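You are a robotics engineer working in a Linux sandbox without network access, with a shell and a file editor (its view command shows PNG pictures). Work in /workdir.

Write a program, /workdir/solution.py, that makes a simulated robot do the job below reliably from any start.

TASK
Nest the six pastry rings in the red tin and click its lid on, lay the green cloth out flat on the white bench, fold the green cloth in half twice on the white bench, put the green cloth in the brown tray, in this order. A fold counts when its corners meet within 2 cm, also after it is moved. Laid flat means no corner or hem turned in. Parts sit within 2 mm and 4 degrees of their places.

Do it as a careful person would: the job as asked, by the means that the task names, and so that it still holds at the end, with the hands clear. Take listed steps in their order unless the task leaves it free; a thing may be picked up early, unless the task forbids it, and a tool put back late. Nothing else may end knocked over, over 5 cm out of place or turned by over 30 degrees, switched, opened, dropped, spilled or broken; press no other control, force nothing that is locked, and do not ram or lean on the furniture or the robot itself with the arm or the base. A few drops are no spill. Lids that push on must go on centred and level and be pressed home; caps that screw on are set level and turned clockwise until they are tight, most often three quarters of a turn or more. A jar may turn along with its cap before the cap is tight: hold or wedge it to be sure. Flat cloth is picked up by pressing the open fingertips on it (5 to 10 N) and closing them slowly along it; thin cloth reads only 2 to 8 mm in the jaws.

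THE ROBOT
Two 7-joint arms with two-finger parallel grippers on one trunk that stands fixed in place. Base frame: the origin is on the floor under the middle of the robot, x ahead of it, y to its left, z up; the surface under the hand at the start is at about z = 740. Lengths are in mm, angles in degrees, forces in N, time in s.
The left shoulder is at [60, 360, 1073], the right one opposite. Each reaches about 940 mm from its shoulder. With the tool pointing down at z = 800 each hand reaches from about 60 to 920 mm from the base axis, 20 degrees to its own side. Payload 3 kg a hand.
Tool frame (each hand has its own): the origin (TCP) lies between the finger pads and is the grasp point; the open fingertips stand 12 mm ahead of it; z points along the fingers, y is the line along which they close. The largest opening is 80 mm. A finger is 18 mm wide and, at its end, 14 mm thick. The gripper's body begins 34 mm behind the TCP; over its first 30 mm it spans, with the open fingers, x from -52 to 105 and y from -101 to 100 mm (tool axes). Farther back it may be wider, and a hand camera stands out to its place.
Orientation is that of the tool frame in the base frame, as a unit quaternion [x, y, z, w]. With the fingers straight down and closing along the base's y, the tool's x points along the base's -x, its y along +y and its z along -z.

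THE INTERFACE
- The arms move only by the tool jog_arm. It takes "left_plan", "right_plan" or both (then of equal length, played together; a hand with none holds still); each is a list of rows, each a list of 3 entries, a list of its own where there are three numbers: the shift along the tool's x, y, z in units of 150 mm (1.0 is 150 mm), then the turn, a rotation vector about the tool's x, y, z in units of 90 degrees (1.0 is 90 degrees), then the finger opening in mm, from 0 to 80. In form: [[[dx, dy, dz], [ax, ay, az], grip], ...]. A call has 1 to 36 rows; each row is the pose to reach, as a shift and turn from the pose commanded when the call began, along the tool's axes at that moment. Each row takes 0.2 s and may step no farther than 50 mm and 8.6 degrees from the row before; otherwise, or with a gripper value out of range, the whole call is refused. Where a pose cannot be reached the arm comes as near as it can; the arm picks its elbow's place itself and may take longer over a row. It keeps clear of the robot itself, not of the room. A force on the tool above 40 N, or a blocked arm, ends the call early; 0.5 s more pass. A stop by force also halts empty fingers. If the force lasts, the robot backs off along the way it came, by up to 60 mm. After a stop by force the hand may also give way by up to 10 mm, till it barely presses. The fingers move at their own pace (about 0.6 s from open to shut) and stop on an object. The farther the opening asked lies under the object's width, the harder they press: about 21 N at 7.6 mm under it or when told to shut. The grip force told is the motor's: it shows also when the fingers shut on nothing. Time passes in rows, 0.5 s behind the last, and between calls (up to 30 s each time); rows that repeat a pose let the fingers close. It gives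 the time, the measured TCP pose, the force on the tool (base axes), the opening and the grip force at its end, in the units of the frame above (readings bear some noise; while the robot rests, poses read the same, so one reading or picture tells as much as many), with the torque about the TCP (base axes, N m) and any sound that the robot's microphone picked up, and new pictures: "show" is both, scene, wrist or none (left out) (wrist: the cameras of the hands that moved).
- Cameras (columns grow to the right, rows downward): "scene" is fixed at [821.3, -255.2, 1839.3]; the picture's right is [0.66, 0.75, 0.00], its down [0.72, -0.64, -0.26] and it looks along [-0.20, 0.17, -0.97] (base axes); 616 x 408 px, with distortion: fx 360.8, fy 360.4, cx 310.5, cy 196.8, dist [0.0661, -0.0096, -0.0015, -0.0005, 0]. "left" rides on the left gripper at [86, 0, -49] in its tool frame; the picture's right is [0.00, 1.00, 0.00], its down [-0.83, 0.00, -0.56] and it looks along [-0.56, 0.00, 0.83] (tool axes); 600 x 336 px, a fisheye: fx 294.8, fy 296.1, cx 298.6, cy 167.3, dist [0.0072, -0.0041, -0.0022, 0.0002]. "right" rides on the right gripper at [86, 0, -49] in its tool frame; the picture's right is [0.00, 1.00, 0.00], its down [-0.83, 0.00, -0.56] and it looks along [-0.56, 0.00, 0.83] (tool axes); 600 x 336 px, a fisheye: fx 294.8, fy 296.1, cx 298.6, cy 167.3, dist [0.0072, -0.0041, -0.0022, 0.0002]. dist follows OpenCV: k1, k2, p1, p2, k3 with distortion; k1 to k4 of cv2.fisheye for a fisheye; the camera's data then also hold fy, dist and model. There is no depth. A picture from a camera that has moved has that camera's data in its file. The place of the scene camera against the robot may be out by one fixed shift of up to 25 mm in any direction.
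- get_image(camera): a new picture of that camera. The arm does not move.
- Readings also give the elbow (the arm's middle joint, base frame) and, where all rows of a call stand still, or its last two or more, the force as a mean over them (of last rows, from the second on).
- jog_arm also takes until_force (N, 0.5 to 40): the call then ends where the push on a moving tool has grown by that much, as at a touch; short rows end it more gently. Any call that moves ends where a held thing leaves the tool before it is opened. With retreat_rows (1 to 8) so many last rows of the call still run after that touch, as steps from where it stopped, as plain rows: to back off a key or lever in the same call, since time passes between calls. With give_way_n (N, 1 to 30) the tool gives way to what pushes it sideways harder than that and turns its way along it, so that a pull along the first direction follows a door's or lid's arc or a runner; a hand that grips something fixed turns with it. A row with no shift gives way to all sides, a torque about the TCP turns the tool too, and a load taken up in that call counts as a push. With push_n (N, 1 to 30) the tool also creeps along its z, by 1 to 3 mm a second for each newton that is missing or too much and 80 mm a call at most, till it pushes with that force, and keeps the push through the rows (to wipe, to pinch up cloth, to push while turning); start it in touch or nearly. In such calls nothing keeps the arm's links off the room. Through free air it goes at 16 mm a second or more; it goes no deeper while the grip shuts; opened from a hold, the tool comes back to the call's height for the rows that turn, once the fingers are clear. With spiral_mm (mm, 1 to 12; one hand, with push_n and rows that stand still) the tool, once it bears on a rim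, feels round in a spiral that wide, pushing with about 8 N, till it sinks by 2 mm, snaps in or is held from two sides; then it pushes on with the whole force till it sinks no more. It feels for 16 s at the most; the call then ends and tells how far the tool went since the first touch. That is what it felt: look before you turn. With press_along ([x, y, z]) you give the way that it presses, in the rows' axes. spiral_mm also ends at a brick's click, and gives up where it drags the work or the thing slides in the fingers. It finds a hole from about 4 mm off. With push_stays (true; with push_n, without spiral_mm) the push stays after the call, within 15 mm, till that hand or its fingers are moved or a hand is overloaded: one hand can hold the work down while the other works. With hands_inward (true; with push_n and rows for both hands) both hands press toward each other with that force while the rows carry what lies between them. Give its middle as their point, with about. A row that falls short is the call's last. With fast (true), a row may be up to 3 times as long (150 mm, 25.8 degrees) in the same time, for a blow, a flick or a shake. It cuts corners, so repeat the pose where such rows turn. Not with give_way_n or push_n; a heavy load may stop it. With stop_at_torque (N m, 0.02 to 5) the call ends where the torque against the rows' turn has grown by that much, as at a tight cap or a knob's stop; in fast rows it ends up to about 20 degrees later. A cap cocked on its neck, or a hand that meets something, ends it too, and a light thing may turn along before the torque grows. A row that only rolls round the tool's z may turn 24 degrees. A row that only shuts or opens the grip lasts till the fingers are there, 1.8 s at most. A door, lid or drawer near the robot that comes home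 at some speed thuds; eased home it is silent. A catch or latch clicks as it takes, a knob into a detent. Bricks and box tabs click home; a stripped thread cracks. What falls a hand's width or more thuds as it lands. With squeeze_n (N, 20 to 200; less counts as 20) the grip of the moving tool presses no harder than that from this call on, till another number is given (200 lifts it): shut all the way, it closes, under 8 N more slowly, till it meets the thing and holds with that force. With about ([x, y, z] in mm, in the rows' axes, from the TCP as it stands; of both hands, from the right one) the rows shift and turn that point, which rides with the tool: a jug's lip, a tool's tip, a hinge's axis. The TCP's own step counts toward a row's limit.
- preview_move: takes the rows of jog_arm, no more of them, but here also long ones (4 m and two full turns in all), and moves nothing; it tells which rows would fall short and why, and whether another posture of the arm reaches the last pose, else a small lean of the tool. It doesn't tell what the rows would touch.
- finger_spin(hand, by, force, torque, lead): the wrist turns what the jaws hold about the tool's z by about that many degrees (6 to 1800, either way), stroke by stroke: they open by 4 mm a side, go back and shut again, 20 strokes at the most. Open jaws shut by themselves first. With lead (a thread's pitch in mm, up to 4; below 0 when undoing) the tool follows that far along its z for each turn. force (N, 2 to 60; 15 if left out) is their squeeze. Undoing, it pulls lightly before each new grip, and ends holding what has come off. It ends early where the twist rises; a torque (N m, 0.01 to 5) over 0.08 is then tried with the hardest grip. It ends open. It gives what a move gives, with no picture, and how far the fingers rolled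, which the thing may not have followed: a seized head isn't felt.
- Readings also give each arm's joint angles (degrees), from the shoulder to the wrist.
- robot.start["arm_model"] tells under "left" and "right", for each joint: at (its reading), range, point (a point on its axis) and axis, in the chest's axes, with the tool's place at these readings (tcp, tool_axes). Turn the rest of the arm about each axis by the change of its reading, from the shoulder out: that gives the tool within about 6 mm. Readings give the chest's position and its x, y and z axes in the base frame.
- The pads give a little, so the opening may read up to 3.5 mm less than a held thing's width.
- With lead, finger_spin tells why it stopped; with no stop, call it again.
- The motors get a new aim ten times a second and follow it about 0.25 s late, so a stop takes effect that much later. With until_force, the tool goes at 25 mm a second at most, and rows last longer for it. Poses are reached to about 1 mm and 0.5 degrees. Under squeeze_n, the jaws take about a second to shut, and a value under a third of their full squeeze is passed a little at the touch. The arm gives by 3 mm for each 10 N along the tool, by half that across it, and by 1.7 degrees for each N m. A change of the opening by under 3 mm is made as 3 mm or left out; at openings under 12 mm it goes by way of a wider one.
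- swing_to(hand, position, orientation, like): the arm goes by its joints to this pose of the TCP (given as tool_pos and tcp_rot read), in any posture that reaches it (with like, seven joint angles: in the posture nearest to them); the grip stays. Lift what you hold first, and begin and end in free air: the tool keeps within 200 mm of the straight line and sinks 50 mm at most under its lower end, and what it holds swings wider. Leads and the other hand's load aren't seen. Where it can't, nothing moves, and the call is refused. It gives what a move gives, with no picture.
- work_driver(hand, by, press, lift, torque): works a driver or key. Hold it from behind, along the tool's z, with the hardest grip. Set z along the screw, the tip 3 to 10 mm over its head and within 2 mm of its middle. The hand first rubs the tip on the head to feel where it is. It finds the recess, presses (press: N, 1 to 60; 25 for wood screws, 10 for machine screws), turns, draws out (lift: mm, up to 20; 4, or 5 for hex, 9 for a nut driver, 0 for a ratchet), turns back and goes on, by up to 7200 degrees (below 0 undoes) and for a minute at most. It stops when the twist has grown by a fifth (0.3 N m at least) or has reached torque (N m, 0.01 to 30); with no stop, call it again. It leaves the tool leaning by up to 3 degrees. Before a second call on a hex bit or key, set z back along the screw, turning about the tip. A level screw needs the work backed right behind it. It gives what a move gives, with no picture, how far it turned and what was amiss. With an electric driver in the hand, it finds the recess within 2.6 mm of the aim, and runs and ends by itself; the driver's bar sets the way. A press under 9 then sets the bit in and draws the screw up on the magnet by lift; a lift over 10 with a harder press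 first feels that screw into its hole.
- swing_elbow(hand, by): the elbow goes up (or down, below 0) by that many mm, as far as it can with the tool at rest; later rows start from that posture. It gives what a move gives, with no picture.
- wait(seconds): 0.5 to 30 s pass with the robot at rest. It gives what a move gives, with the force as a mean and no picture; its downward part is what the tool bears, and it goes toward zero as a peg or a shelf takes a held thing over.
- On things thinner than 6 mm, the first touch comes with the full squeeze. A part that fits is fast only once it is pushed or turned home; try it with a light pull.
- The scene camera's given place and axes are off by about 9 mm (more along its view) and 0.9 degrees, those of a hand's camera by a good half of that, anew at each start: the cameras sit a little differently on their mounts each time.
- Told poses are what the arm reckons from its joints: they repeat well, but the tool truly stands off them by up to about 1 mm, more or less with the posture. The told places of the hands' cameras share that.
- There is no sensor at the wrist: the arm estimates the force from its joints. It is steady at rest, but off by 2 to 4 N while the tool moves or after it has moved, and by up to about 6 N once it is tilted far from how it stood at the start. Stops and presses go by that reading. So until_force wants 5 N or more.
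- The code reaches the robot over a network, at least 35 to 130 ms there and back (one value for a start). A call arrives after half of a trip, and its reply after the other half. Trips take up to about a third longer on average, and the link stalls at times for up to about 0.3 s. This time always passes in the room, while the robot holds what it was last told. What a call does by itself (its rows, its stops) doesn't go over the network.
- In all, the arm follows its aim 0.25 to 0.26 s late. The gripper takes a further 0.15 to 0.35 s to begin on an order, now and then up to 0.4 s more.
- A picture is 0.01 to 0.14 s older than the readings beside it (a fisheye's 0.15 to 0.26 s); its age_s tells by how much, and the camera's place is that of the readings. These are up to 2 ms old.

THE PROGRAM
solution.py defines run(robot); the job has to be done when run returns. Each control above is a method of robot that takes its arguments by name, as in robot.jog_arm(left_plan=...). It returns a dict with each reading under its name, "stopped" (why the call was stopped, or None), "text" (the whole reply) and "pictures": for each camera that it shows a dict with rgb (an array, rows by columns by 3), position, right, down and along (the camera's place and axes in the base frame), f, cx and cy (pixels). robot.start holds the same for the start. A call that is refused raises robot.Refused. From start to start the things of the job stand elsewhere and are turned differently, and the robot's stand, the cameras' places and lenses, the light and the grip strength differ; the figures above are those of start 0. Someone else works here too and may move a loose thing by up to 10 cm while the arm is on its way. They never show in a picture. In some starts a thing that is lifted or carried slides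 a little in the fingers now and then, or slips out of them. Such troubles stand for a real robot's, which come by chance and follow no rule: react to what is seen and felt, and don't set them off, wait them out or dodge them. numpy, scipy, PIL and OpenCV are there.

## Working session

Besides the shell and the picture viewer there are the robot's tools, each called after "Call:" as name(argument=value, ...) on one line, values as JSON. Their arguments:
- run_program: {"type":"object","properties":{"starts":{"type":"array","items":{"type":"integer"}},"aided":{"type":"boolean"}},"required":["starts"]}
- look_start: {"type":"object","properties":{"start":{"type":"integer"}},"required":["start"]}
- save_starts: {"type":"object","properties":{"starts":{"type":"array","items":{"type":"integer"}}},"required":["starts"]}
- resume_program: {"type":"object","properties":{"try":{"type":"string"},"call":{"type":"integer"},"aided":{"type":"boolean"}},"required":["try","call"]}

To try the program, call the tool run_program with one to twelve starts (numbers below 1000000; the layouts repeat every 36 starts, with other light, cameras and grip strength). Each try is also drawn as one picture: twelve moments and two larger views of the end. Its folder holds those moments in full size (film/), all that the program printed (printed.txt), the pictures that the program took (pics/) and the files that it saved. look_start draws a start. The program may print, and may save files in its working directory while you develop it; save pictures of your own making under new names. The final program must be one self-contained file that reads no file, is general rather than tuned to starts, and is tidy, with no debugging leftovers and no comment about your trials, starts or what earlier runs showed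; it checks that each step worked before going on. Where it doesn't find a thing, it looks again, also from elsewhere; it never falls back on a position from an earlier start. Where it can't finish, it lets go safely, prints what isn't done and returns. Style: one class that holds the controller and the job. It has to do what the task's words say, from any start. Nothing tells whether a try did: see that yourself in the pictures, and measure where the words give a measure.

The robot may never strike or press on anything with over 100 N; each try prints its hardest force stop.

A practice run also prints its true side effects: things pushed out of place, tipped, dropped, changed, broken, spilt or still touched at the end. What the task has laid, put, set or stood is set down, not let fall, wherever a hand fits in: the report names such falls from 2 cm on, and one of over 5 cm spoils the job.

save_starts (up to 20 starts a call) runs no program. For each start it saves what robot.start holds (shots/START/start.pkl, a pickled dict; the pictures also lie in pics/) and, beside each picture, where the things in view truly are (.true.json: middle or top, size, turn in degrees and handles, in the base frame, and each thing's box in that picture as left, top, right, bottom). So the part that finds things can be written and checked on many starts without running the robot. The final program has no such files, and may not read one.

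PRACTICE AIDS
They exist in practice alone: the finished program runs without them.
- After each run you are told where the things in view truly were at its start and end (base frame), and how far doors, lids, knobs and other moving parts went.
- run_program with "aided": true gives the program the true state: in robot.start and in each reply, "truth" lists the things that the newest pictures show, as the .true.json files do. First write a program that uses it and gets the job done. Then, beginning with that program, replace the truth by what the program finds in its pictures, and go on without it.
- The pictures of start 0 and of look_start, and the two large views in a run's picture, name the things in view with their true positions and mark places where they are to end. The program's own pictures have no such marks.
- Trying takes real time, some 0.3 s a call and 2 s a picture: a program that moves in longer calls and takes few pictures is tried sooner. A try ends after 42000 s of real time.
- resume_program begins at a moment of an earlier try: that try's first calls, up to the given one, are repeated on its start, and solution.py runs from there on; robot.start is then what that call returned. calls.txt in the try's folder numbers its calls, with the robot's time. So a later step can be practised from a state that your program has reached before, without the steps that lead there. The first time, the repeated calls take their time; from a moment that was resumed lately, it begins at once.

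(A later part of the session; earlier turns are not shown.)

```bash
cd /workdir && cat src/60_cloth.py
```

```text
    # ------------------------------------------------------------ seeing the cloth

    def cloth_outline(self, shots):
        """The cloth's outline in some pictures, and the points at which their view cuts it off."""
        mask, seen = colour_map(shots, "cloth")
        mask[:, int(to_cells([0, self.left_edge - 15])[0]):] = 0
        points = border(mask)
        if points is None:
            return None, []
        clear = cv2.erode(seen.astype(np.uint8), disc(9)).astype(np.float32)
        return points, points[sample(clear, to_cells(points)) < 0.5]

    def see_cloth(self, height=450.0):
        """The whole outline of the cloth as it lies, with the hands off it."""
        spots = [self.cloth] + [self.work + [dx, dy] for dy in (0, -350, 300) for dx in (-100, 150)]
        for xy in spots:
            shots = []
            for _ in range(4):
                hand = RIGHT if xy[1] < 130 else LEFT
                self.park(OTHER[hand])
                self.grip[hand] = 80.0
                shots.append(self.look_from(hand, self.view_pose(hand, xy, height)))
                points, cut = self.cloth_outline(shots)
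                if points is None:
                    break
                self.cloth = points.mean(axis=0)
                if not len(cut) or len(shots) == 4:
                    return points
                xy = (self.cloth + nearest(cut, cut.mean(axis=0))) / 2
        raise Failed("the cloth is not found")

    def is_free(self, xy):
        """Whether fingers can press here: on the bench, clear of the tin and of the tray's rim."""
        return (xy[0] > self.near_edge + 10 and abs(depth_in(self.tray.corners, xy)) > 28
                and np.linalg.norm(xy - self.places["tin"][:2]) > 90)

    # ------------------------------------------------------------ handling the cloth

    def lean(self, hand, pose):
        """This pose, leaning no more than the arm's reach calls for."""
        pivot = across(direction(self.bearing(hand, pose)))
        poses = [turned(pose, pivot, -angle) for angle in (0, 8, 16, 24, 32, 40, -10, -20)]
        return max((pose for pose in poses if pose is poses[0] or underside(pose) > BENCH_Z + 14),
                   key=lambda pose: min(self.slack(hand, pose), 18))

    def pinch_pose(self, hand, xy, yaw):
        """A pose within reach that has both fingertips on the bench, either side of a line along the yaw."""
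        middle = self.bearing(hand, xy) - SIDE[hand] * 45
        yaw = middle + wrap(yaw - middle)
        return max((pose_at(xy, PRESS_Z, yaw, tilt) for tilt in (0, 8, -8, 16, -15, 24)),
                   key=lambda pose: min(self.slack(hand, pose), self.slack(hand, raised(pose, 840)), 10))

    def corner_pose(self, hand, corner):
        return self.pinch_pose(hand, corner.tip + CORNER_DEPTH * corner.inward, heading(corner.inward))

    def pair_poses(self, pair):
        poses = {}
        for hand in HANDS:
            xy = np.array(pair[:2]) + SIDE[hand] * pair.span / 2 * direction(pair.line)
            pose = pose_at(xy, pair.z, pair.line - 90 - SIDE[hand] * pair.toe, -pair.splay)
            poses[hand] = turned(pose, direction(pair.line), pair.pitch)
        return poses

    def as_held(self, like):
        """A pair like this one, but placed where the hands are."""
        left, right = self.pose(LEFT)[:3], self.pose(RIGHT)[:3]
        return Pair(*(left + right) / 2, heading(left - right), np.linalg.norm((left - right)[:2]), *like[5:])

    def pinch(self, poses, bites):
        """From above these poses, presses the open fingertips on the cloth and closes them along it."""
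        def descend(height, **options):
            return self.move({hand: [raised(pose, PRESS_Z + height)] for hand, pose in poses.items()}, **options)

        if not descend(34, speed=150, dwell=2):
            raise Failed("the hands did not get to the cloth")
        if descend(12, until_force=8):
            descend(-4, speed=10, until_force=5)
        for _ in range(4):
            shares = [1, 1, 1, *np.linspace(1, 0, 2 + int(max(map(self.gap, poses)) / 9)), 0, 0]
            self.jog({hand: [[[0, 0, 0], [0, 0, 0], share * min(self.gap(hand), 80)] for share in shares]
                      for hand in poses}, push_n=7)
            if not self.state["stopped"]:
                break
        self.grip.update({hand: 0.0 for hand in poses})
        if not all(LEAST_GAP[bites[hand].layers] < self.gap(hand) < 25 for hand in poses):
            self.move({hand: [shifted(self.pose(hand), 6 * UP)] for hand in poses}, speed=40)
            self.fingers(poses, 20, 40, 40)
            self.lift_hands(poses)
            raise Failed("a pinch missed the cloth")

    def pinch_with(self, hand, pose, clear=830.0):
        self.grip[hand] = CORNER.opening
        self.travel(hand, raised(pose, clear), z=clear)
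        self.pinch({hand: pose}, {hand: CORNER})

    def pinch_with_both(self, poses, points, left, right):
        """Pinches with both hands the cloth that was seen with this outline, if it still lies so."""
        bites, apart = {LEFT: left, RIGHT: right}, 70 * unit((poses[LEFT] - poses[RIGHT])[:2])
        for hand in sorted(HANDS, key=lambda hand: SIDE[hand] * self.pose(hand)[1]):
            self.grip[hand] = bites[hand].opening
            self.travel(hand, self.lean(hand, raised(shifted(poses[hand], SIDE[hand] * apart), 880)))
        self.move({hand: [raised(pose, 840)] for hand, pose in poses.items()}, dwell=2)
        if any(has_moved(self.shoot(hand), points) for hand in HANDS):
            raise Failed("the cloth has been moved")
        self.pinch(poses, bites)

    def lift_hands(self, hands, by=70.0):
        self.move({hand: [self.lean(hand, shifted(self.pose(hand), by * UP))] for hand in hands}, speed=120)

    def check_hold(self, hands, arrived=True):
        if min(self.gap(hand) for hand in hands) < LEAST_GAP[1]:
            raise Failed("the cloth slipped")
        if not arrived:
            raise Failed("the hands were held up")

    def carry_cloth(self, *pairs, stops=False, **options):
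        """Takes both hands, with the cloth, through some pairs of poses."""
        stations = [self.as_held(pairs[0])]
        for pair in pairs:
            count = 1 + int(abs(pair.line - stations[-1].line) / 12)
            stations += [Pair(*row) for row in np.linspace(stations[-1], pair, count + 1)[1:]]
        poses = [self.pair_poses(station) for station in stations[1:]]
        arrived = self.move({hand: [self.lean(hand, pose[hand]) for pose in poses] for hand in HANDS}, **options)
        self.check_hold(HANDS, arrived or stops)

    def stretch(self, pair, slack=25.0):
        """Goes to a pair's place and pulls the cloth taut, up to its span; gives the span then."""
        self.carry_cloth(pair._replace(span=min(self.as_held(pair).span, pair.span) - slack), dwell=2)
        self.carry_cloth(pair, speed=60, until_force=6, stops=True)
        return self.as_held(pair).span

    def lay(self, end, way, hang, run_up=95.0, floor=BENCH_Z):
        """Lays down what hangs this far from both hands, which go forward (1) or back (-1) to the end."""
        def before(distance, height, pitch=0.0):
            x, y = np.array(end[:2]) - way * distance * direction(end.line - 90)
            return end._replace(x=x, y=y, z=floor + height, pitch=pitch)

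        self.carry_cloth(before(hang + run_up, hang + 45), speed=180, dwell=4)
        self.carry_cloth(before(hang + run_up, hang + run_up / 4), before(hang - 55, hang - 42),
                         before(30, 45, end.pitch), before(0, TIP + 10, end.pitch), speed=120, dwell=1)
        self.cloth = np.array(before(hang / 2, 0)[:2])

    def smooth_corners(self):
        """Lets go of two corners with the fingertips on them, and strokes them outward."""
        poses = {hand: shifted(self.pinch_pose(hand, self.pose(hand)[:2], self.pose(hand)[3]), UP) for hand in HANDS}
        self.move({hand: [shifted(pose, 6 * UP), pose] for hand, pose in poses.items()}, speed=20)
        self.fingers(HANDS, 16, 32, 48, 48)
        self.move({hand: [shifted(pose, -14 * direction(pose[3]))] for hand, pose in poses.items()}, speed=30)
        self.lift_hands(HANDS)

    def sweep_off(self, end, way, by):
        """Lets go of a held edge; the trailing fingers lay it over as the hands go on."""
        self.fingers(HANDS, 14, 26, 26)
        onward = np.r_[way * by * direction(end.line - 90), 4.0]
        self.move({hand: [shifted(self.pose(hand), onward)] for hand in HANDS}, speed=60)
        self.lift_hands(HANDS)
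        aside = 50 * direction(end.line)
        self.move({hand: [self.lean(hand, shifted(self.pose(hand), SIDE[hand] * aside))] for hand in HANDS})

    def put_down(self):
        """Lowers whatever cloth the hands hold onto the work place, and frees them."""
        hands = [hand for hand in HANDS if self.grip[hand] < 5 and self.gap(hand) > LEAST_GAP[1]]
        empty = [hand for hand in HANDS if hand not in hands]
        if empty:
            self.fingers(empty, 40)
        if len(hands) == 1:
            self.park(empty[0])
        if hands:
            poses = {hand: self.pose(hand) for hand in hands}
            shift = self.work - np.mean([pose[:2] for pose in poses.values()], axis=0)
            top = max(900, *(pose[2] for pose in poses.values()))
            self.move({hand: [self.lean(hand, pose_at(pose[:2] + by, z, pose[3]))
                              for by, z in ((0, top), (shift, top), (shift, 790))] for hand, pose in poses.items()})
            self.fingers(hands, 40, 40)
            self.cloth = self.work
        low = [hand for hand in HANDS if self.pose(hand)[2] < SAFE_Z]
        if low:
            self.lift_hands(low, 90)

    # ------------------------------------------------------------ spreading the cloth

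    def trail(self, hand, length):
        """Hangs the cloth from a hand and lays its lower end out on the bench; gives where that should be."""
        side, middle = SIDE[hand], np.array([min(self.work[0], 580), np.clip(self.work[1], -35, 35)])

        def at(offset, height):
            return self.lean(hand, pose_at(middle + [0, side * offset], BENCH_Z + height, -side * 80))

        here = self.pose(hand)
        self.check_hold([hand], self.go(hand, self.lean(hand, raised(here, max(here[2], 860))),
                                        at(-150, length + 20), dwell=4))
        self.check_hold([hand], self.go(hand, at(20, length - 130), at(0.93 * length - 150, 0.31 * length)))
        return middle - [0, side * 70]

    def take_tail(self, hand):
        """The other hand trails the cloth; this one pinches its free end, which is a corner."""
        length, away = DIAGONAL, np.array([0.0, SIDE[hand]])
        for _ in range(3):
            self.park(hand)
            expected = self.trail(OTHER[hand], length)
            self.grip[hand] = 80.0
            points = self.cloth_outline([self.look_from(hand, self.view_pose(hand, expected, 330))])[0]
            short = 300 if points is None else expected @ away - (points @ away).max()
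            if short < 150:
                break
            length -= 0.7 * short
        else:
            raise Failed("the end of the cloth is not found")
        tip = points[np.argmax(points @ away)]
        ends = [corner for corner in find_corners(points) if (tip - corner.tip) @ away < 25
                and corner.inward @ away < -0.3] or [SimpleNamespace(tip=tip, inward=-away, flaw=0)]
        self.pinch_with(hand, self.corner_pose(hand, min(ends, key=lambda corner: corner.flaw - corner.tip @ away / 2)))

    def take_anywhere(self, points, attempt):
        """Pinches the cloth at what looks most like a corner, later elsewhere; gives the hand."""
        middle = points.mean(axis=0)
        corners = sorted(find_corners(points), key=lambda corner: 4 * corner.flaw - np.linalg.norm(corner.tip - middle))
        spots = [(corner.tip + CORNER_DEPTH * corner.inward, heading(corner.inward)) for corner in corners[:3]]
        spots += [(xy, 0.0) for xy in (middle, *(points[::40] + middle) / 2) if depth_in(points, xy) > 20]
        options = []
        for xy, yaw in spots:
            hand = RIGHT if xy[1] < 40 else LEFT
            pose = max((self.pinch_pose(hand, xy, yaw + turn) for turn in (0, 180)),
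                       key=lambda pose: min(self.slack(hand, pose), 40))
            if self.is_free(xy) and self.slack(hand, pose) > 5:
                options.append((hand, pose))
        if not options:
            raise Failed("the cloth is out of reach")
        hand, pose = options[attempt % len(options)]
        self.park(OTHER[hand])
        self.pinch_with(hand, pose, clear=860)
        return hand

    def lay_by_diagonal(self, hand):
        """From any hold, finds two opposite corners and lays the cloth down folded between them."""
        end = Pair(self.work[0] - 150, self.work[1], 0.0, 90.0, DIAGONAL)
        for turn in range(4):
            hand = OTHER[hand]
            self.take_tail(hand)
            if turn:
                span = self.stretch(end._replace(x=self.work[0] + 100, z=BENCH_Z + 350))
                if span > DIAGONAL - 55:
                    self.lay(end._replace(span=span - 10), -1, 295)
                    return self.smooth_corners()
            pose = self.pose(OTHER[hand])
            beside = self.pose(hand)[:2] - [0, SIDE[hand] * 300]
            self.go(OTHER[hand], self.lean(OTHER[hand], pose_at(beside, self.pose(hand)[2] + 90, pose[3])))
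            self.fingers([OTHER[hand]], 20, 40, 40)
            self.lift_hands([OTHER[hand]])
        raise Failed("the cloth is tangled")

    def choose_edge(self, points):
        """The long edge with the cleanest corners that no other layer lies across, or None."""
        edges = [edge for edge in long_edges(points) if edge.clean.flaw < 14 and all(
            self.is_free(pose[:2]) and self.slack(hand, pose) > 3
            for hand, pose in ((hand, self.corner_pose(hand, edge.corners[hand])) for hand in HANDS))]
        open_edges = [edge for edge in edges if edge.overhang < 30 or edge.seam is None]
        if open_edges and area(points) > 0.6 * LENGTH * BREADTH:
            return min(open_edges, key=lambda edge: edge.flaw)
        edges = sorted((edge for edge in edges if edge.seam is not None), key=lambda edge: edge.flaw)[:2]
        if not edges or area(points) < 0.4 * LENGTH * BREADTH:
            return None
        spot = np.mean([edge.seam + 30 * edge.along for edge in edges], axis=0)
        hand = RIGHT if spot[1] < 60 else LEFT
        self.park(OTHER[hand])
        shots = [self.look_from(hand, self.view_pose(hand, spot, 170, yaw)) for yaw in (0, -SIDE[hand] * 165)]
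        for edge in edges:
            edge.contrast = sum(seam_contrast(shot, edge.seam, edge.along) for shot in shots)
        edge = max(edges, key=lambda edge: edge.contrast)
        return edge if len(edges) > 1 or edge.contrast > 0.08 or edge.overhang < 70 else None

    def lay_by_edge(self, edge, points):
        """Hangs the cloth from the corners of a long edge and lays it out, the same side up."""
        self.pinch_with_both({hand: self.corner_pose(hand, edge.corners[hand]) for hand in HANDS},
                             points, CORNER, CORNER)
        self.lift_hands(HANDS, 90)
        inset, hang = CORNER_DEPTH / np.sqrt(2), BREADTH - 42
        end = Pair(self.work[0] + edge.way * (BREADTH / 2 - inset), self.work[1], 0.0, 90.0, LENGTH, 90 + 45 * edge.way)
        span = self.stretch(end._replace(x=self.work[0] - edge.way * 100, z=BENCH_Z + hang + 60))
        self.lay(end._replace(span=span - 6), edge.way, hang)
        self.smooth_corners()

    def spread(self):
        """Works on the cloth until it lies flat; gives its outline."""
        in_a_row = misses = 0
        for _ in range(20):
            points = self.see_cloth()
            if lies_flat(points) and abs(fit_rectangle(points).axis) > 65:
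                return points
            try:
                edge = self.choose_edge(points) if in_a_row < 5 else None
                in_a_row = 0 if edge is None else in_a_row + 1
                if edge is None:
                    self.lay_by_diagonal(self.take_anywhere(points, misses))
                else:
                    self.lay_by_edge(edge, points)
            except Failed:
                misses += 1
                self.put_down()
        raise Failed("the cloth does not come to lie flat")
```

```bash
cd /workdir && cat src/10_head.py
```

```text
"""Nest the pastry rings, close the tin, then spread, fold and stow the cloth.

Lengths are in mm and angles in degrees, in the robot's base frame.  A pose is
[x, y, z, yaw, tilt, roll]: all angles zero is the tool pointing down with its
camera on the robot's side, and a positive tilt raises the camera's side.
"""
from collections import namedtuple
from itertools import permutations
from types import SimpleNamespace

import cv2
import numpy as np
from scipy.ndimage import gaussian_filter1d, minimum_filter1d
from scipy.optimize import least_squares
from scipy.spatial.transform import Rotation

LEFT, RIGHT = "left", "right"
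HANDS = (LEFT, RIGHT)
SIDE = {LEFT: 1, RIGHT: -1}
OTHER = {LEFT: RIGHT, RIGHT: LEFT}
DOWN = np.diag([-1.0, 1.0, -1.0])
UP = np.array([0.0, 0.0, 1.0])

BENCH_Z = 740.0
TIP = 12.0                  # fingertips ahead of the TCP
CAMERA = np.array([86.0, 0.0, -49.0])       # a hand's camera, in its tool frame
TILTS = (0, 10, 19, 27)     # a leaning hand reaches farther
TIN_FLOOR = 3.0
LID_SEAT = 10.0             # the closed lid's lower edge above the bench
KNOB_TOP = 49.0
KNOB = 22.0
SAFE_Z = 880.0              # a hand at this height clears all that lies on the bench

LENGTH, BREADTH = 500.0, 350.0      # of the cloth
DIAGONAL = float(np.hypot(LENGTH, BREADTH))
PRESS_Z = BENCH_Z + TIP     # the TCP when the fingertips touch the bench
CORNER_DEPTH = 34.0         # how far from its tip a corner is pinched
STACK_DEPTH = 27.0          # the same for several layers, with the fingers beside the corner
HEM_DEPTH = 16.0            # how far from the hem an edge is pinched
LEAST_GAP = {1: 1.4, 2: 3.0, 4: 5.0}        # between fingers that hold so many layers
TRAY = (320.0, 250.0)
TRAY_FLOOR_Z, TRAY_RIM_Z = BENCH_Z + 4, BENCH_Z + 30

CELL = 2.0                  # maps of the bench: rows along x, columns along y
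MAP_ORIGIN = np.array([150.0, -760.0])
MAP_SHAPE = (460, 720)

# Hue range and least saturation of each colour, after white balance.
COLOURS = {
    "teal": (168, 205, 0.25), "pink": (322, 352, 0.22), "orange": (11, 29, 0.42),
    "yellow": (33, 58, 0.30), "green": (95, 134, 0.20), "purple": (245, 290, 0.20),
    "red": (350, 370, 0.36), "brown": (0, 34, 0.19), "cloth": (115, 166, 0.17),
}
# Colour, radius and height of the round things; for the tin, of its red band.
ROUND = {
    "teal": ("teal", 11.4, 30.0), "pink": ("pink", 14.8, 30.0),
    "orange": ("orange", 18.3, 30.0), "yellow": ("yellow", 21.8, 30.0),
    "green": ("green", 25.3, 30.0), "purple": ("purple", 28.8, 30.0),
    "lid": ("red", 36.4, 28.4), "tin": ("red", 36.1, 10.3),
}
RINGS = ("teal", "pink", "orange", "yellow", "green", "purple")

# Both hands at once: their middle, the heading of the line from the right hand to the left,
# their distance, how far each is turned toward the other, how far the right one leans away
# from the left, and how far both lean about the line.
Pair = namedtuple("Pair", "x y z line span toe splay pitch", defaults=(90.0, 0.0, 0.0))

# A way to pinch: how far the fingers are open before, and how many layers they are to get.
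Bite = namedtuple("Bite", "opening layers")
CORNER, HEM = Bite(46.0, 1), Bite(44.0, 1)


class Failed(Exception):
    """A step of the job could not be done."""


# ---------------------------------------------------------------- geometry

def unit(v):
    v = np.asarray(v, float)
    return v / np.maximum(np.linalg.norm(v, axis=-1, keepdims=True), 1e-9)


def heading(v):
    return float(np.degrees(np.arctan2(v[1], v[0])))


def direction(angle):
    return np.array([np.cos(np.radians(angle)), np.sin(np.radians(angle))])


def across(v):
    """The plane vector v turned a quarter turn to the left."""
    return np.array([-v[1], v[0]])


def wrap(angle, period=360.0):
    return (angle + period / 2) % period - period / 2


def pose_at(xy, z, yaw=0.0, tilt=0.0, roll=0.0):
    return np.array([xy[0], xy[1], z, yaw, tilt, roll], float)


def raised(pose, z):
    return np.r_[pose[:2], z, pose[3:]]


def shifted(pose, by):
    return pose + np.r_[by, np.zeros(6 - len(by))]


def tool_axes(pose):
    """The tool's axes in the base frame, as columns."""
    (sa, sb, sc), (ca, cb, cc) = np.sin(np.radians(pose[3:])), np.cos(np.radians(pose[3:]))
    return np.array([[ca * cb, ca * sb * sc - sa * cc, ca * sb * cc + sa * sc],
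                     [sa * cb, sa * sb * sc + ca * cc, sa * sb * cc - ca * sc],
                     [-sb, cb * sc, cb * cc]]) @ DOWN


def turned(pose, pivot, angle):
    """A pose leaned by an angle about a level axis through its TCP."""
    turn = Rotation.from_rotvec(np.r_[pivot, 0.0] * angle, degrees=True).as_matrix()
    yaw, tilt, roll = Rotation.from_matrix(turn @ tool_axes(pose) @ DOWN).as_euler("ZYX", degrees=True)
    return np.r_[pose[:3], pose[3] + wrap(yaw - pose[3]), tilt, roll]


def underside(pose):
    """The height of the lowest corner of the gripper's body."""
    body = np.array([[x, y, -34.0] for x in (-52, 105) for y in (-100, 100)])
    return pose[2] + (body @ tool_axes(pose)[2]).min()


# ---------------------------------------------------------------- pictures

def lens_angle(shot, theta):
    k, t2 = shot.dist, theta * theta
    return theta * (1 + t2 * (k[0] + t2 * (k[1] + t2 * (k[2] + t2 * k[3]))))


def project(shot, points):
    """Pixels at which a hand camera sees points."""
    local = (np.asarray(points, float) - shot.eye) @ shot.axes.T
    radial = np.maximum(np.hypot(local[..., 0], local[..., 1]), 1e-9)
    scale = lens_angle(shot, np.minimum(np.arctan2(radial, local[..., 2]), 1.6)) / radial
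    return local[..., :2] * scale[..., None] * shot.focal + shot.centre


def unproject(shot, pixels, z):
    """Where the rays through pixels meet the level z."""
    plane = (np.asarray(pixels, float) - shot.centre) / shot.focal
    seen = np.maximum(np.linalg.norm(plane, axis=-1), 1e-9)
    theta = seen
    for _ in range(4):
        theta = theta + seen - lens_angle(shot, theta)
    rays = np.concatenate([plane * (np.sin(theta) / seen)[..., None],
                           np.cos(theta)[..., None]], axis=-1) @ shot.axes
    return shot.eye + rays * ((z - shot.eye[2]) / np.minimum(rays[..., 2:], -1e-3))


def sample(image, pixels, outside=0.0):
    """An image's values at pixels, interpolated."""
    flat = np.asarray(pixels, np.float32).reshape(-1, 2)
    rows = np.resize(flat, (-(-len(flat) // 512), 512, 2))
    values = cv2.remap(image, rows, None, cv2.INTER_LINEAR,
                       borderMode=cv2.BORDER_CONSTANT, borderValue=outside)
    return values.ravel()[:len(flat)].reshape(np.shape(pixels)[:-1])


def correct_mount(shot, offset):
    """Applies a calibration: the mount's shift and turn, and how far blur moves an edge."""
    shot.eye = shot.told_eye + offset[:3] @ shot.told_axes
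    shot.axes = Rotation.from_rotvec(offset[3:6], degrees=True).as_matrix() @ shot.told_axes
    shot.fringe = offset[6]


def bench_tint(rgb):
    """The colour cast of a picture that shows mostly bench."""
    pixels = rgb[20:240:4, 60:-60:4].reshape(-1, 3).astype(np.float32) + 1
    pixels = pixels[pixels.mean(axis=1) > np.percentile(pixels.mean(axis=1), 55)]
    return np.median(pixels / pixels.mean(axis=1, keepdims=True), axis=0)


def make_shot(picture, hand, pose, gap, tint, offset):
    """A hand camera's picture, white-balanced, with its geometry and blind spots."""
    rgb = cv2.GaussianBlur(picture["rgb"].astype(np.float32), (0, 0), 0.7) / tint
    hsv = cv2.cvtColor((rgb / 255).astype(np.float32), cv2.COLOR_RGB2HSV)
    light = (picture["rgb"] / (255 * tint)).astype(np.float32) ** 2.2
    shot = SimpleNamespace(
        purity=cv2.GaussianBlur(np.ptp(light, axis=2), (0, 0), 0.7) * 400,
        hand=hand, pose=pose, hue=hsv[..., 0], saturation=hsv[..., 1],
        chroma=np.ptp(rgb, axis=2).astype(np.float32), grey=rgb.mean(axis=2).astype(np.float32),
        told_eye=np.array(picture["position"], float),
        told_axes=np.array([picture["right"], picture["down"], picture["along"]], float),
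        focal=np.array([picture["f"], picture["fy"]]), dist=picture["dist"],
        centre=np.array([picture["cx"], picture["cy"]]), masks={}, lookups={})
    correct_mount(shot, offset)
    blind = np.zeros(shot.hue.shape, np.uint8)
    for side in (-1, 1):
        finger = np.array([[x, side * (gap / 2 + y), z] for x in (-11, 11)
                           for y, z in ((0, 13), (15, 13), (0, -14), (20, -6), (42, -34))])
        hull = cv2.convexHull(project(shot, pose[:3] + finger @ tool_axes(pose).T).astype(np.int32))
        cv2.fillConvexPoly(blind, hull, 1)
    blind = cv2.dilate(blind, np.ones((3, 3), np.uint8), iterations=5 if offset.any() else 16)
    rows, columns = np.indices(blind.shape)
    blind[np.hypot(columns - shot.centre[0], rows - shot.centre[1]) > 305] = 1
    shot.visible = (1 - blind).astype(np.float32)
    return shot


def colour_mask(shot, colour):
    if colour not in shot.masks:
        low, high, saturation = COLOURS[colour]
        mask = ((shot.hue - low) % 360 < high - low) & (shot.saturation > saturation)
        shot.masks[colour] = (mask & (shot.chroma > 5)).astype(np.float32)
    return shot.masks[colour]


def to_cells(xy):
    """Map pixels (column, row) of places on the bench."""
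    return ((np.asarray(xy)[..., :2] - MAP_ORIGIN) / CELL)[..., ::-1]


def to_bench(cells):
    return np.asarray(cells, float)[..., ::-1] * CELL + MAP_ORIGIN


def map_of(shot, image, z=BENCH_Z + 2):
    """An image of a shot, laid out on the bench's map."""
    if z not in shot.lookups:
        xy = to_bench(np.indices(MAP_SHAPE)[::-1].transpose(1, 2, 0))
        shot.lookups[z] = project(shot, np.dstack([xy, np.full(MAP_SHAPE, z)])).astype(np.float32)
    return cv2.remap(image, shot.lookups[z], None, cv2.INTER_LINEAR)


def disc(size):
    return cv2.getStructuringElement(cv2.MORPH_ELLIPSE, (size, size))


# ---------------------------------------------------------------- round things

def label(name):
    return name + " ring" if name in RINGS else name


def width(name):
    """How wide a thing is where it is held."""
    return KNOB if name == "lid" else 2 * ROUND[name][1]


def hold_height(name):
    """The TCP above the foot of a held thing."""
    return 47.0 if name == "lid" else 32.0


def close_views(grasp):
    """Poses above a grasp, to either side, from which the camera sees the thing's wall well."""
    axes = tool_axes(grasp)
    behind = np.linalg.norm((axes @ CAMERA)[:2])
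    aside = np.sqrt(max(0.0, (84 + 1.2 * grasp[4]) ** 2 - behind ** 2))
    return [shifted(grasp, side * axes[:, 1] + 48 * UP) for side in {-aside, aside}]


def sight(shot, point):
    """The level direction in which a camera sees a point."""
    return unit((point - shot.eye) * [1, 1, 0])


def cross_bearings(shots, readings, point=None):
    """A vector, and the error along the line of sight that its readings in several shots share."""
    sights = [sight(shot, readings[0] if point is None else point) for shot in shots]
    terms = np.vstack([np.c_[np.eye(3), along] for along in sights])
    solution = np.linalg.lstsq(terms, np.ravel(readings), rcond=None)[0]
    return np.r_[solution[:2], readings[0][2]], solution[3]


def outline(shot, name, foot, axis=UP):
    """Points on a round thing's silhouette, from its foot, and their normals in the picture."""
    _, radius, height = ROUND[name]
    first = unit(np.cross(axis, [0.3, 1.0, 0.7]))
    angles = np.linspace(0, 2 * np.pi, 64, endpoint=False)[:, None]
    radial = np.cos(angles) * first + np.sin(angles) * np.cross(axis, first)
    view = shot.eye - foot
    along = view @ axis
    facing = radial @ view > radius
    on_foot = facing if along > 0 else ~facing
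    on_top = ~facing if along > height else facing
    if 0 < along <= height:
        on_foot = on_top = facing
    if name == "tin":
        on_top = np.zeros_like(facing)
    nested = name in RINGS and abs(foot[2] - BENCH_Z - TIN_FLOOR) < 1e-6
    if nested:                              # the tin hides the lower part of the wall
        on_foot = np.zeros_like(facing)
    points = [radial[on_foot] * radius, radial[on_top] * radius + axis * height]
    tangents = [np.cross(axis, radial[on_foot]), np.cross(axis, radial[on_top])]
    level = view - along * axis
    if np.linalg.norm(level) > radius + 1:
        cosine = radius / np.linalg.norm(level)
        steps = np.arange(17.5 if nested else 2.5, height - 1, 3.0)[:, None]
        for side in (-1, 1):
            edge = cosine * unit(level) + side * np.sqrt(1 - cosine ** 2) * np.cross(axis, unit(level))
            points.append(edge * radius + steps * axis)
            tangents.append(np.tile(axis, (len(steps), 1)))
    points, tangents = np.vstack(points), np.vstack(tangents)
    pixels = project(shot, foot + points)
    normals = unit(project(shot, foot + points + 0.2 * tangents) - pixels)[:, ::-1] * [1, -1]
    outward = pixels - project(shot, foot + axis * height / 2)
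    return points, normals * np.sign((normals * outward).sum(axis=1))[:, None]


def find_edges(shot, name, foot, axis=UP, reach=4.0):
    """Pairs a thing's silhouette with the edges of its colour in the picture."""
    points, normals = outline(shot, name, foot, axis)
    if len(points) < 8:
        return SimpleNamespace(points=points[:0], normals=normals[:0], pixels=normals[:0], seen=0)
    pixels = project(shot, foot + points)
    steps = np.arange(-reach - 3, reach + 3.1, 0.5)
    lines = pixels[:, None] + steps[:, None] * normals[:, None]
    seen = sample(shot.visible, lines[:, [len(steps) // 2 - 6, len(steps) // 2 + 6]]).min(axis=1) > 0.9
    total = np.cumsum(sample(colour_mask(shot, ROUND[name][0]), lines), axis=1)
    drop = (2 * total[:, 4:-4] - total[:, :-8] - total[:, 8:]) / 4
    best = np.argmax(drop - 0.02 * np.abs(steps[4:-4]), axis=1)
    rows = np.arange(len(points))
    chroma = sample(shot.purity, lines)
    window = np.clip(best[:, None] + np.arange(-1, 9), 0, len(steps) - 2)
    fall = np.maximum(chroma[rows[:, None], window] - chroma[rows[:, None], window + 1], 0) ** 2
    shift = ((steps[window] + 0.25) * fall).sum(axis=1) / np.maximum(fall.sum(axis=1), 1e-6)
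    found = pixels + shift[:, None] * normals
    good = seen & (drop[rows, best] > 0.5) & (fall.sum(axis=1) > 0.02) & (sample(shot.visible, found) > 0.9)
    return SimpleNamespace(points=points[good], normals=normals[good], pixels=found[good],
                           seen=int(seen.sum()))


def edge_errors(shot, edges, foot, turn=None):
    points = edges.points if turn is None else edges.points @ turn.T
    return ((project(shot, foot + points) - edges.pixels) * edges.normals).sum(axis=1) + shot.fringe


def fit_round(shot, name, foot, shifts=np.eye(3)[:2], axis=UP, hinges=(), reaches=(6, 3, 2)):
    """Fits a round thing's silhouette; it may shift along `shifts` and turn about `hinges`."""
    foot, count = np.array(foot, float), len(shifts)
    hinges = np.reshape(hinges, (-1, 3))
    # The last unknown swells the silhouette: light and shade move a colour's edge a little.
    stiffness = np.r_[np.full(count + len(hinges), 0.03), 4.0 if count == 3 or name == "tin" else 0.8]

    def turn(x):
        return Rotation.from_rotvec(x[count:-1] @ hinges, degrees=True).as_matrix()

    def errors(x):
        return np.r_[edge_errors(shot, edges, foot + x[:count] @ shifts, turn(x)) + x[-1], stiffness * x]

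    for reach in reaches:
        edges = find_edges(shot, name, foot, axis, reach)
        if len(edges.points) < 10:
            return SimpleNamespace(foot=foot, axis=axis, match=0.0, count=0)
        result = least_squares(errors, np.zeros(len(stiffness)), loss="soft_l1", f_scale=0.4, max_nfev=15)
        foot, axis = foot + result.x[:count] @ shifts, turn(result.x) @ axis
    pixel = np.linalg.norm(foot - shot.eye) / shot.focal[0]
    close = int((np.abs(result.fun[:len(edges.points)]) < max(1.1, 0.55 / pixel)).sum())
    match = close / max(edges.seen, 24) if abs(result.x[-1]) < 1.3 + 0.7 / pixel else 0.0
    return SimpleNamespace(foot=foot, axis=axis, match=match, count=close)


def detect_round(shot, name, z=BENCH_Z):
    """Fits of an upright round thing at the patches of its colour, the best first."""
    colour, radius, height = ROUND[name]
    mask = colour_mask(shot, colour)
    patches = cv2.dilate((mask * shot.visible).astype(np.uint8), np.ones((3, 3), np.uint8))
    _, _, stats, centres = cv2.connectedComponentsWithStats(patches)
    span = np.linspace(-1, 1, 21) * (radius + 15)
    grid = np.stack(np.meshgrid(span, span, [0.0]), axis=-1).reshape(-1, 3)
    fits = []
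    for index in 1 + np.argsort(-stats[1:, cv2.CC_STAT_AREA])[:5]:
        guess = np.r_[unproject(shot, centres[index], z + height / 2)[:2], z]
        if stats[index, cv2.CC_STAT_AREA] < 30 or np.linalg.norm(guess - shot.eye) > 850:
            continue
        points, normals = outline(shot, name, guess)
        if len(points) < 8:
            continue
        pixels = project(shot, guess + grid[:, None] + points[::2])
        margin = max(1.2, 0.6 * (span[1] - span[0]) * shot.focal[0] / np.linalg.norm(guess - shot.eye))
        score = (sample(mask, pixels - margin * normals[::2])
                 * (1 - sample(mask, pixels + margin * normals[::2], 1.0))).sum(axis=1)
        fit = fit_round(shot, name, guess + grid[np.argmax(score)], reaches=(3 * margin + 2, 3, 2))
        if name == "tin" and sample(mask, project(shot, fit.foot + 20 * UP)) > 0.5:
            continue
        if fit.match > 0.45:
            fits.append(fit)
    return sorted(fits, key=lambda fit: -fit.match)


def detect_lying(shot, name):
    """The best fit of a ring that lies on its side, or None."""
    colour, radius, height = ROUND[name]
    mask = (colour_mask(shot, colour) * shot.visible).astype(np.uint8)
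    _, _, stats, centres = cv2.connectedComponentsWithStats(cv2.dilate(mask, np.ones((5, 5), np.uint8)))
    fits = []
    for index in 1 + np.argsort(-stats[1:, cv2.CC_STAT_AREA])[:2]:
        middle = unproject(shot, centres[index], BENCH_Z + radius)
        if stats[index, cv2.CC_STAT_AREA] > 80 and np.linalg.norm(middle - shot.eye) < 600:
            for angle in range(0, 180, 20):
                axis = np.r_[direction(angle), 0.0]
                fits.append(fit_round(shot, name, middle - axis * height / 2, axis=axis, hinges=[UP],
                                      reaches=(12, 6, 3, 2)))
    return max((fit for fit in fits if fit.match > 0.65), key=lambda fit: fit.match, default=None)


def hide_round(shot, name, foot, axis):
    """Marks what a round thing covers in a picture as not visible."""
    hull = cv2.convexHull(project(shot, foot + outline(shot, name, foot, axis)[0]).astype(np.int32))
    cv2.fillConvexPoly(shot.visible, hull, 0.0)
    cv2.polylines(shot.visible, [hull], True, 0.0, 5)


def adjust_mounts(shots, places, offsets):
    """Refines the cameras' mounts and the things' places together, from many views."""
    names, hands = list(places), sorted({shot.hand for shot in shots})
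    prior = np.tile([0.1] * 3 + [1.0] * 4, len(hands))
    x = np.r_[np.ravel([offsets[hand] for hand in hands]), np.ravel([places[n][:2] for n in names])]

    def unpack(x):
        mounts = dict(zip(hands, x[:len(prior)].reshape(-1, 7)))
        for shot in shots:
            correct_mount(shot, mounts[shot.hand])
        return mounts, {n: np.r_[xy, BENCH_Z] for n, xy in zip(names, x[len(prior):].reshape(-1, 2))}

    def errors(x):
        feet = unpack(x)[1]
        return np.concatenate([edge_errors(shot, edges, feet[name]) for shot, name, edges in pairs]
                              + [prior * x[:len(prior)], 0.01 * (x - first)])

    for slack in (25, 6):
        feet, pairs, first = unpack(x)[1], [], x.copy()
        for shot in shots:
            for name in names:
                fit = fit_round(shot, name, feet[name], reaches=(12, 4, 2))
                if fit.match > 0.6 and name != "tin" and np.linalg.norm(fit.foot - feet[name]) < slack:
                    pairs.append((shot, name, find_edges(shot, name, fit.foot, reach=2)))
        result = least_squares(errors, x, loss="soft_l1", f_scale=0.5, max_nfev=30, x_scale="jac")
        x = result.x
    return unpack(x)
```

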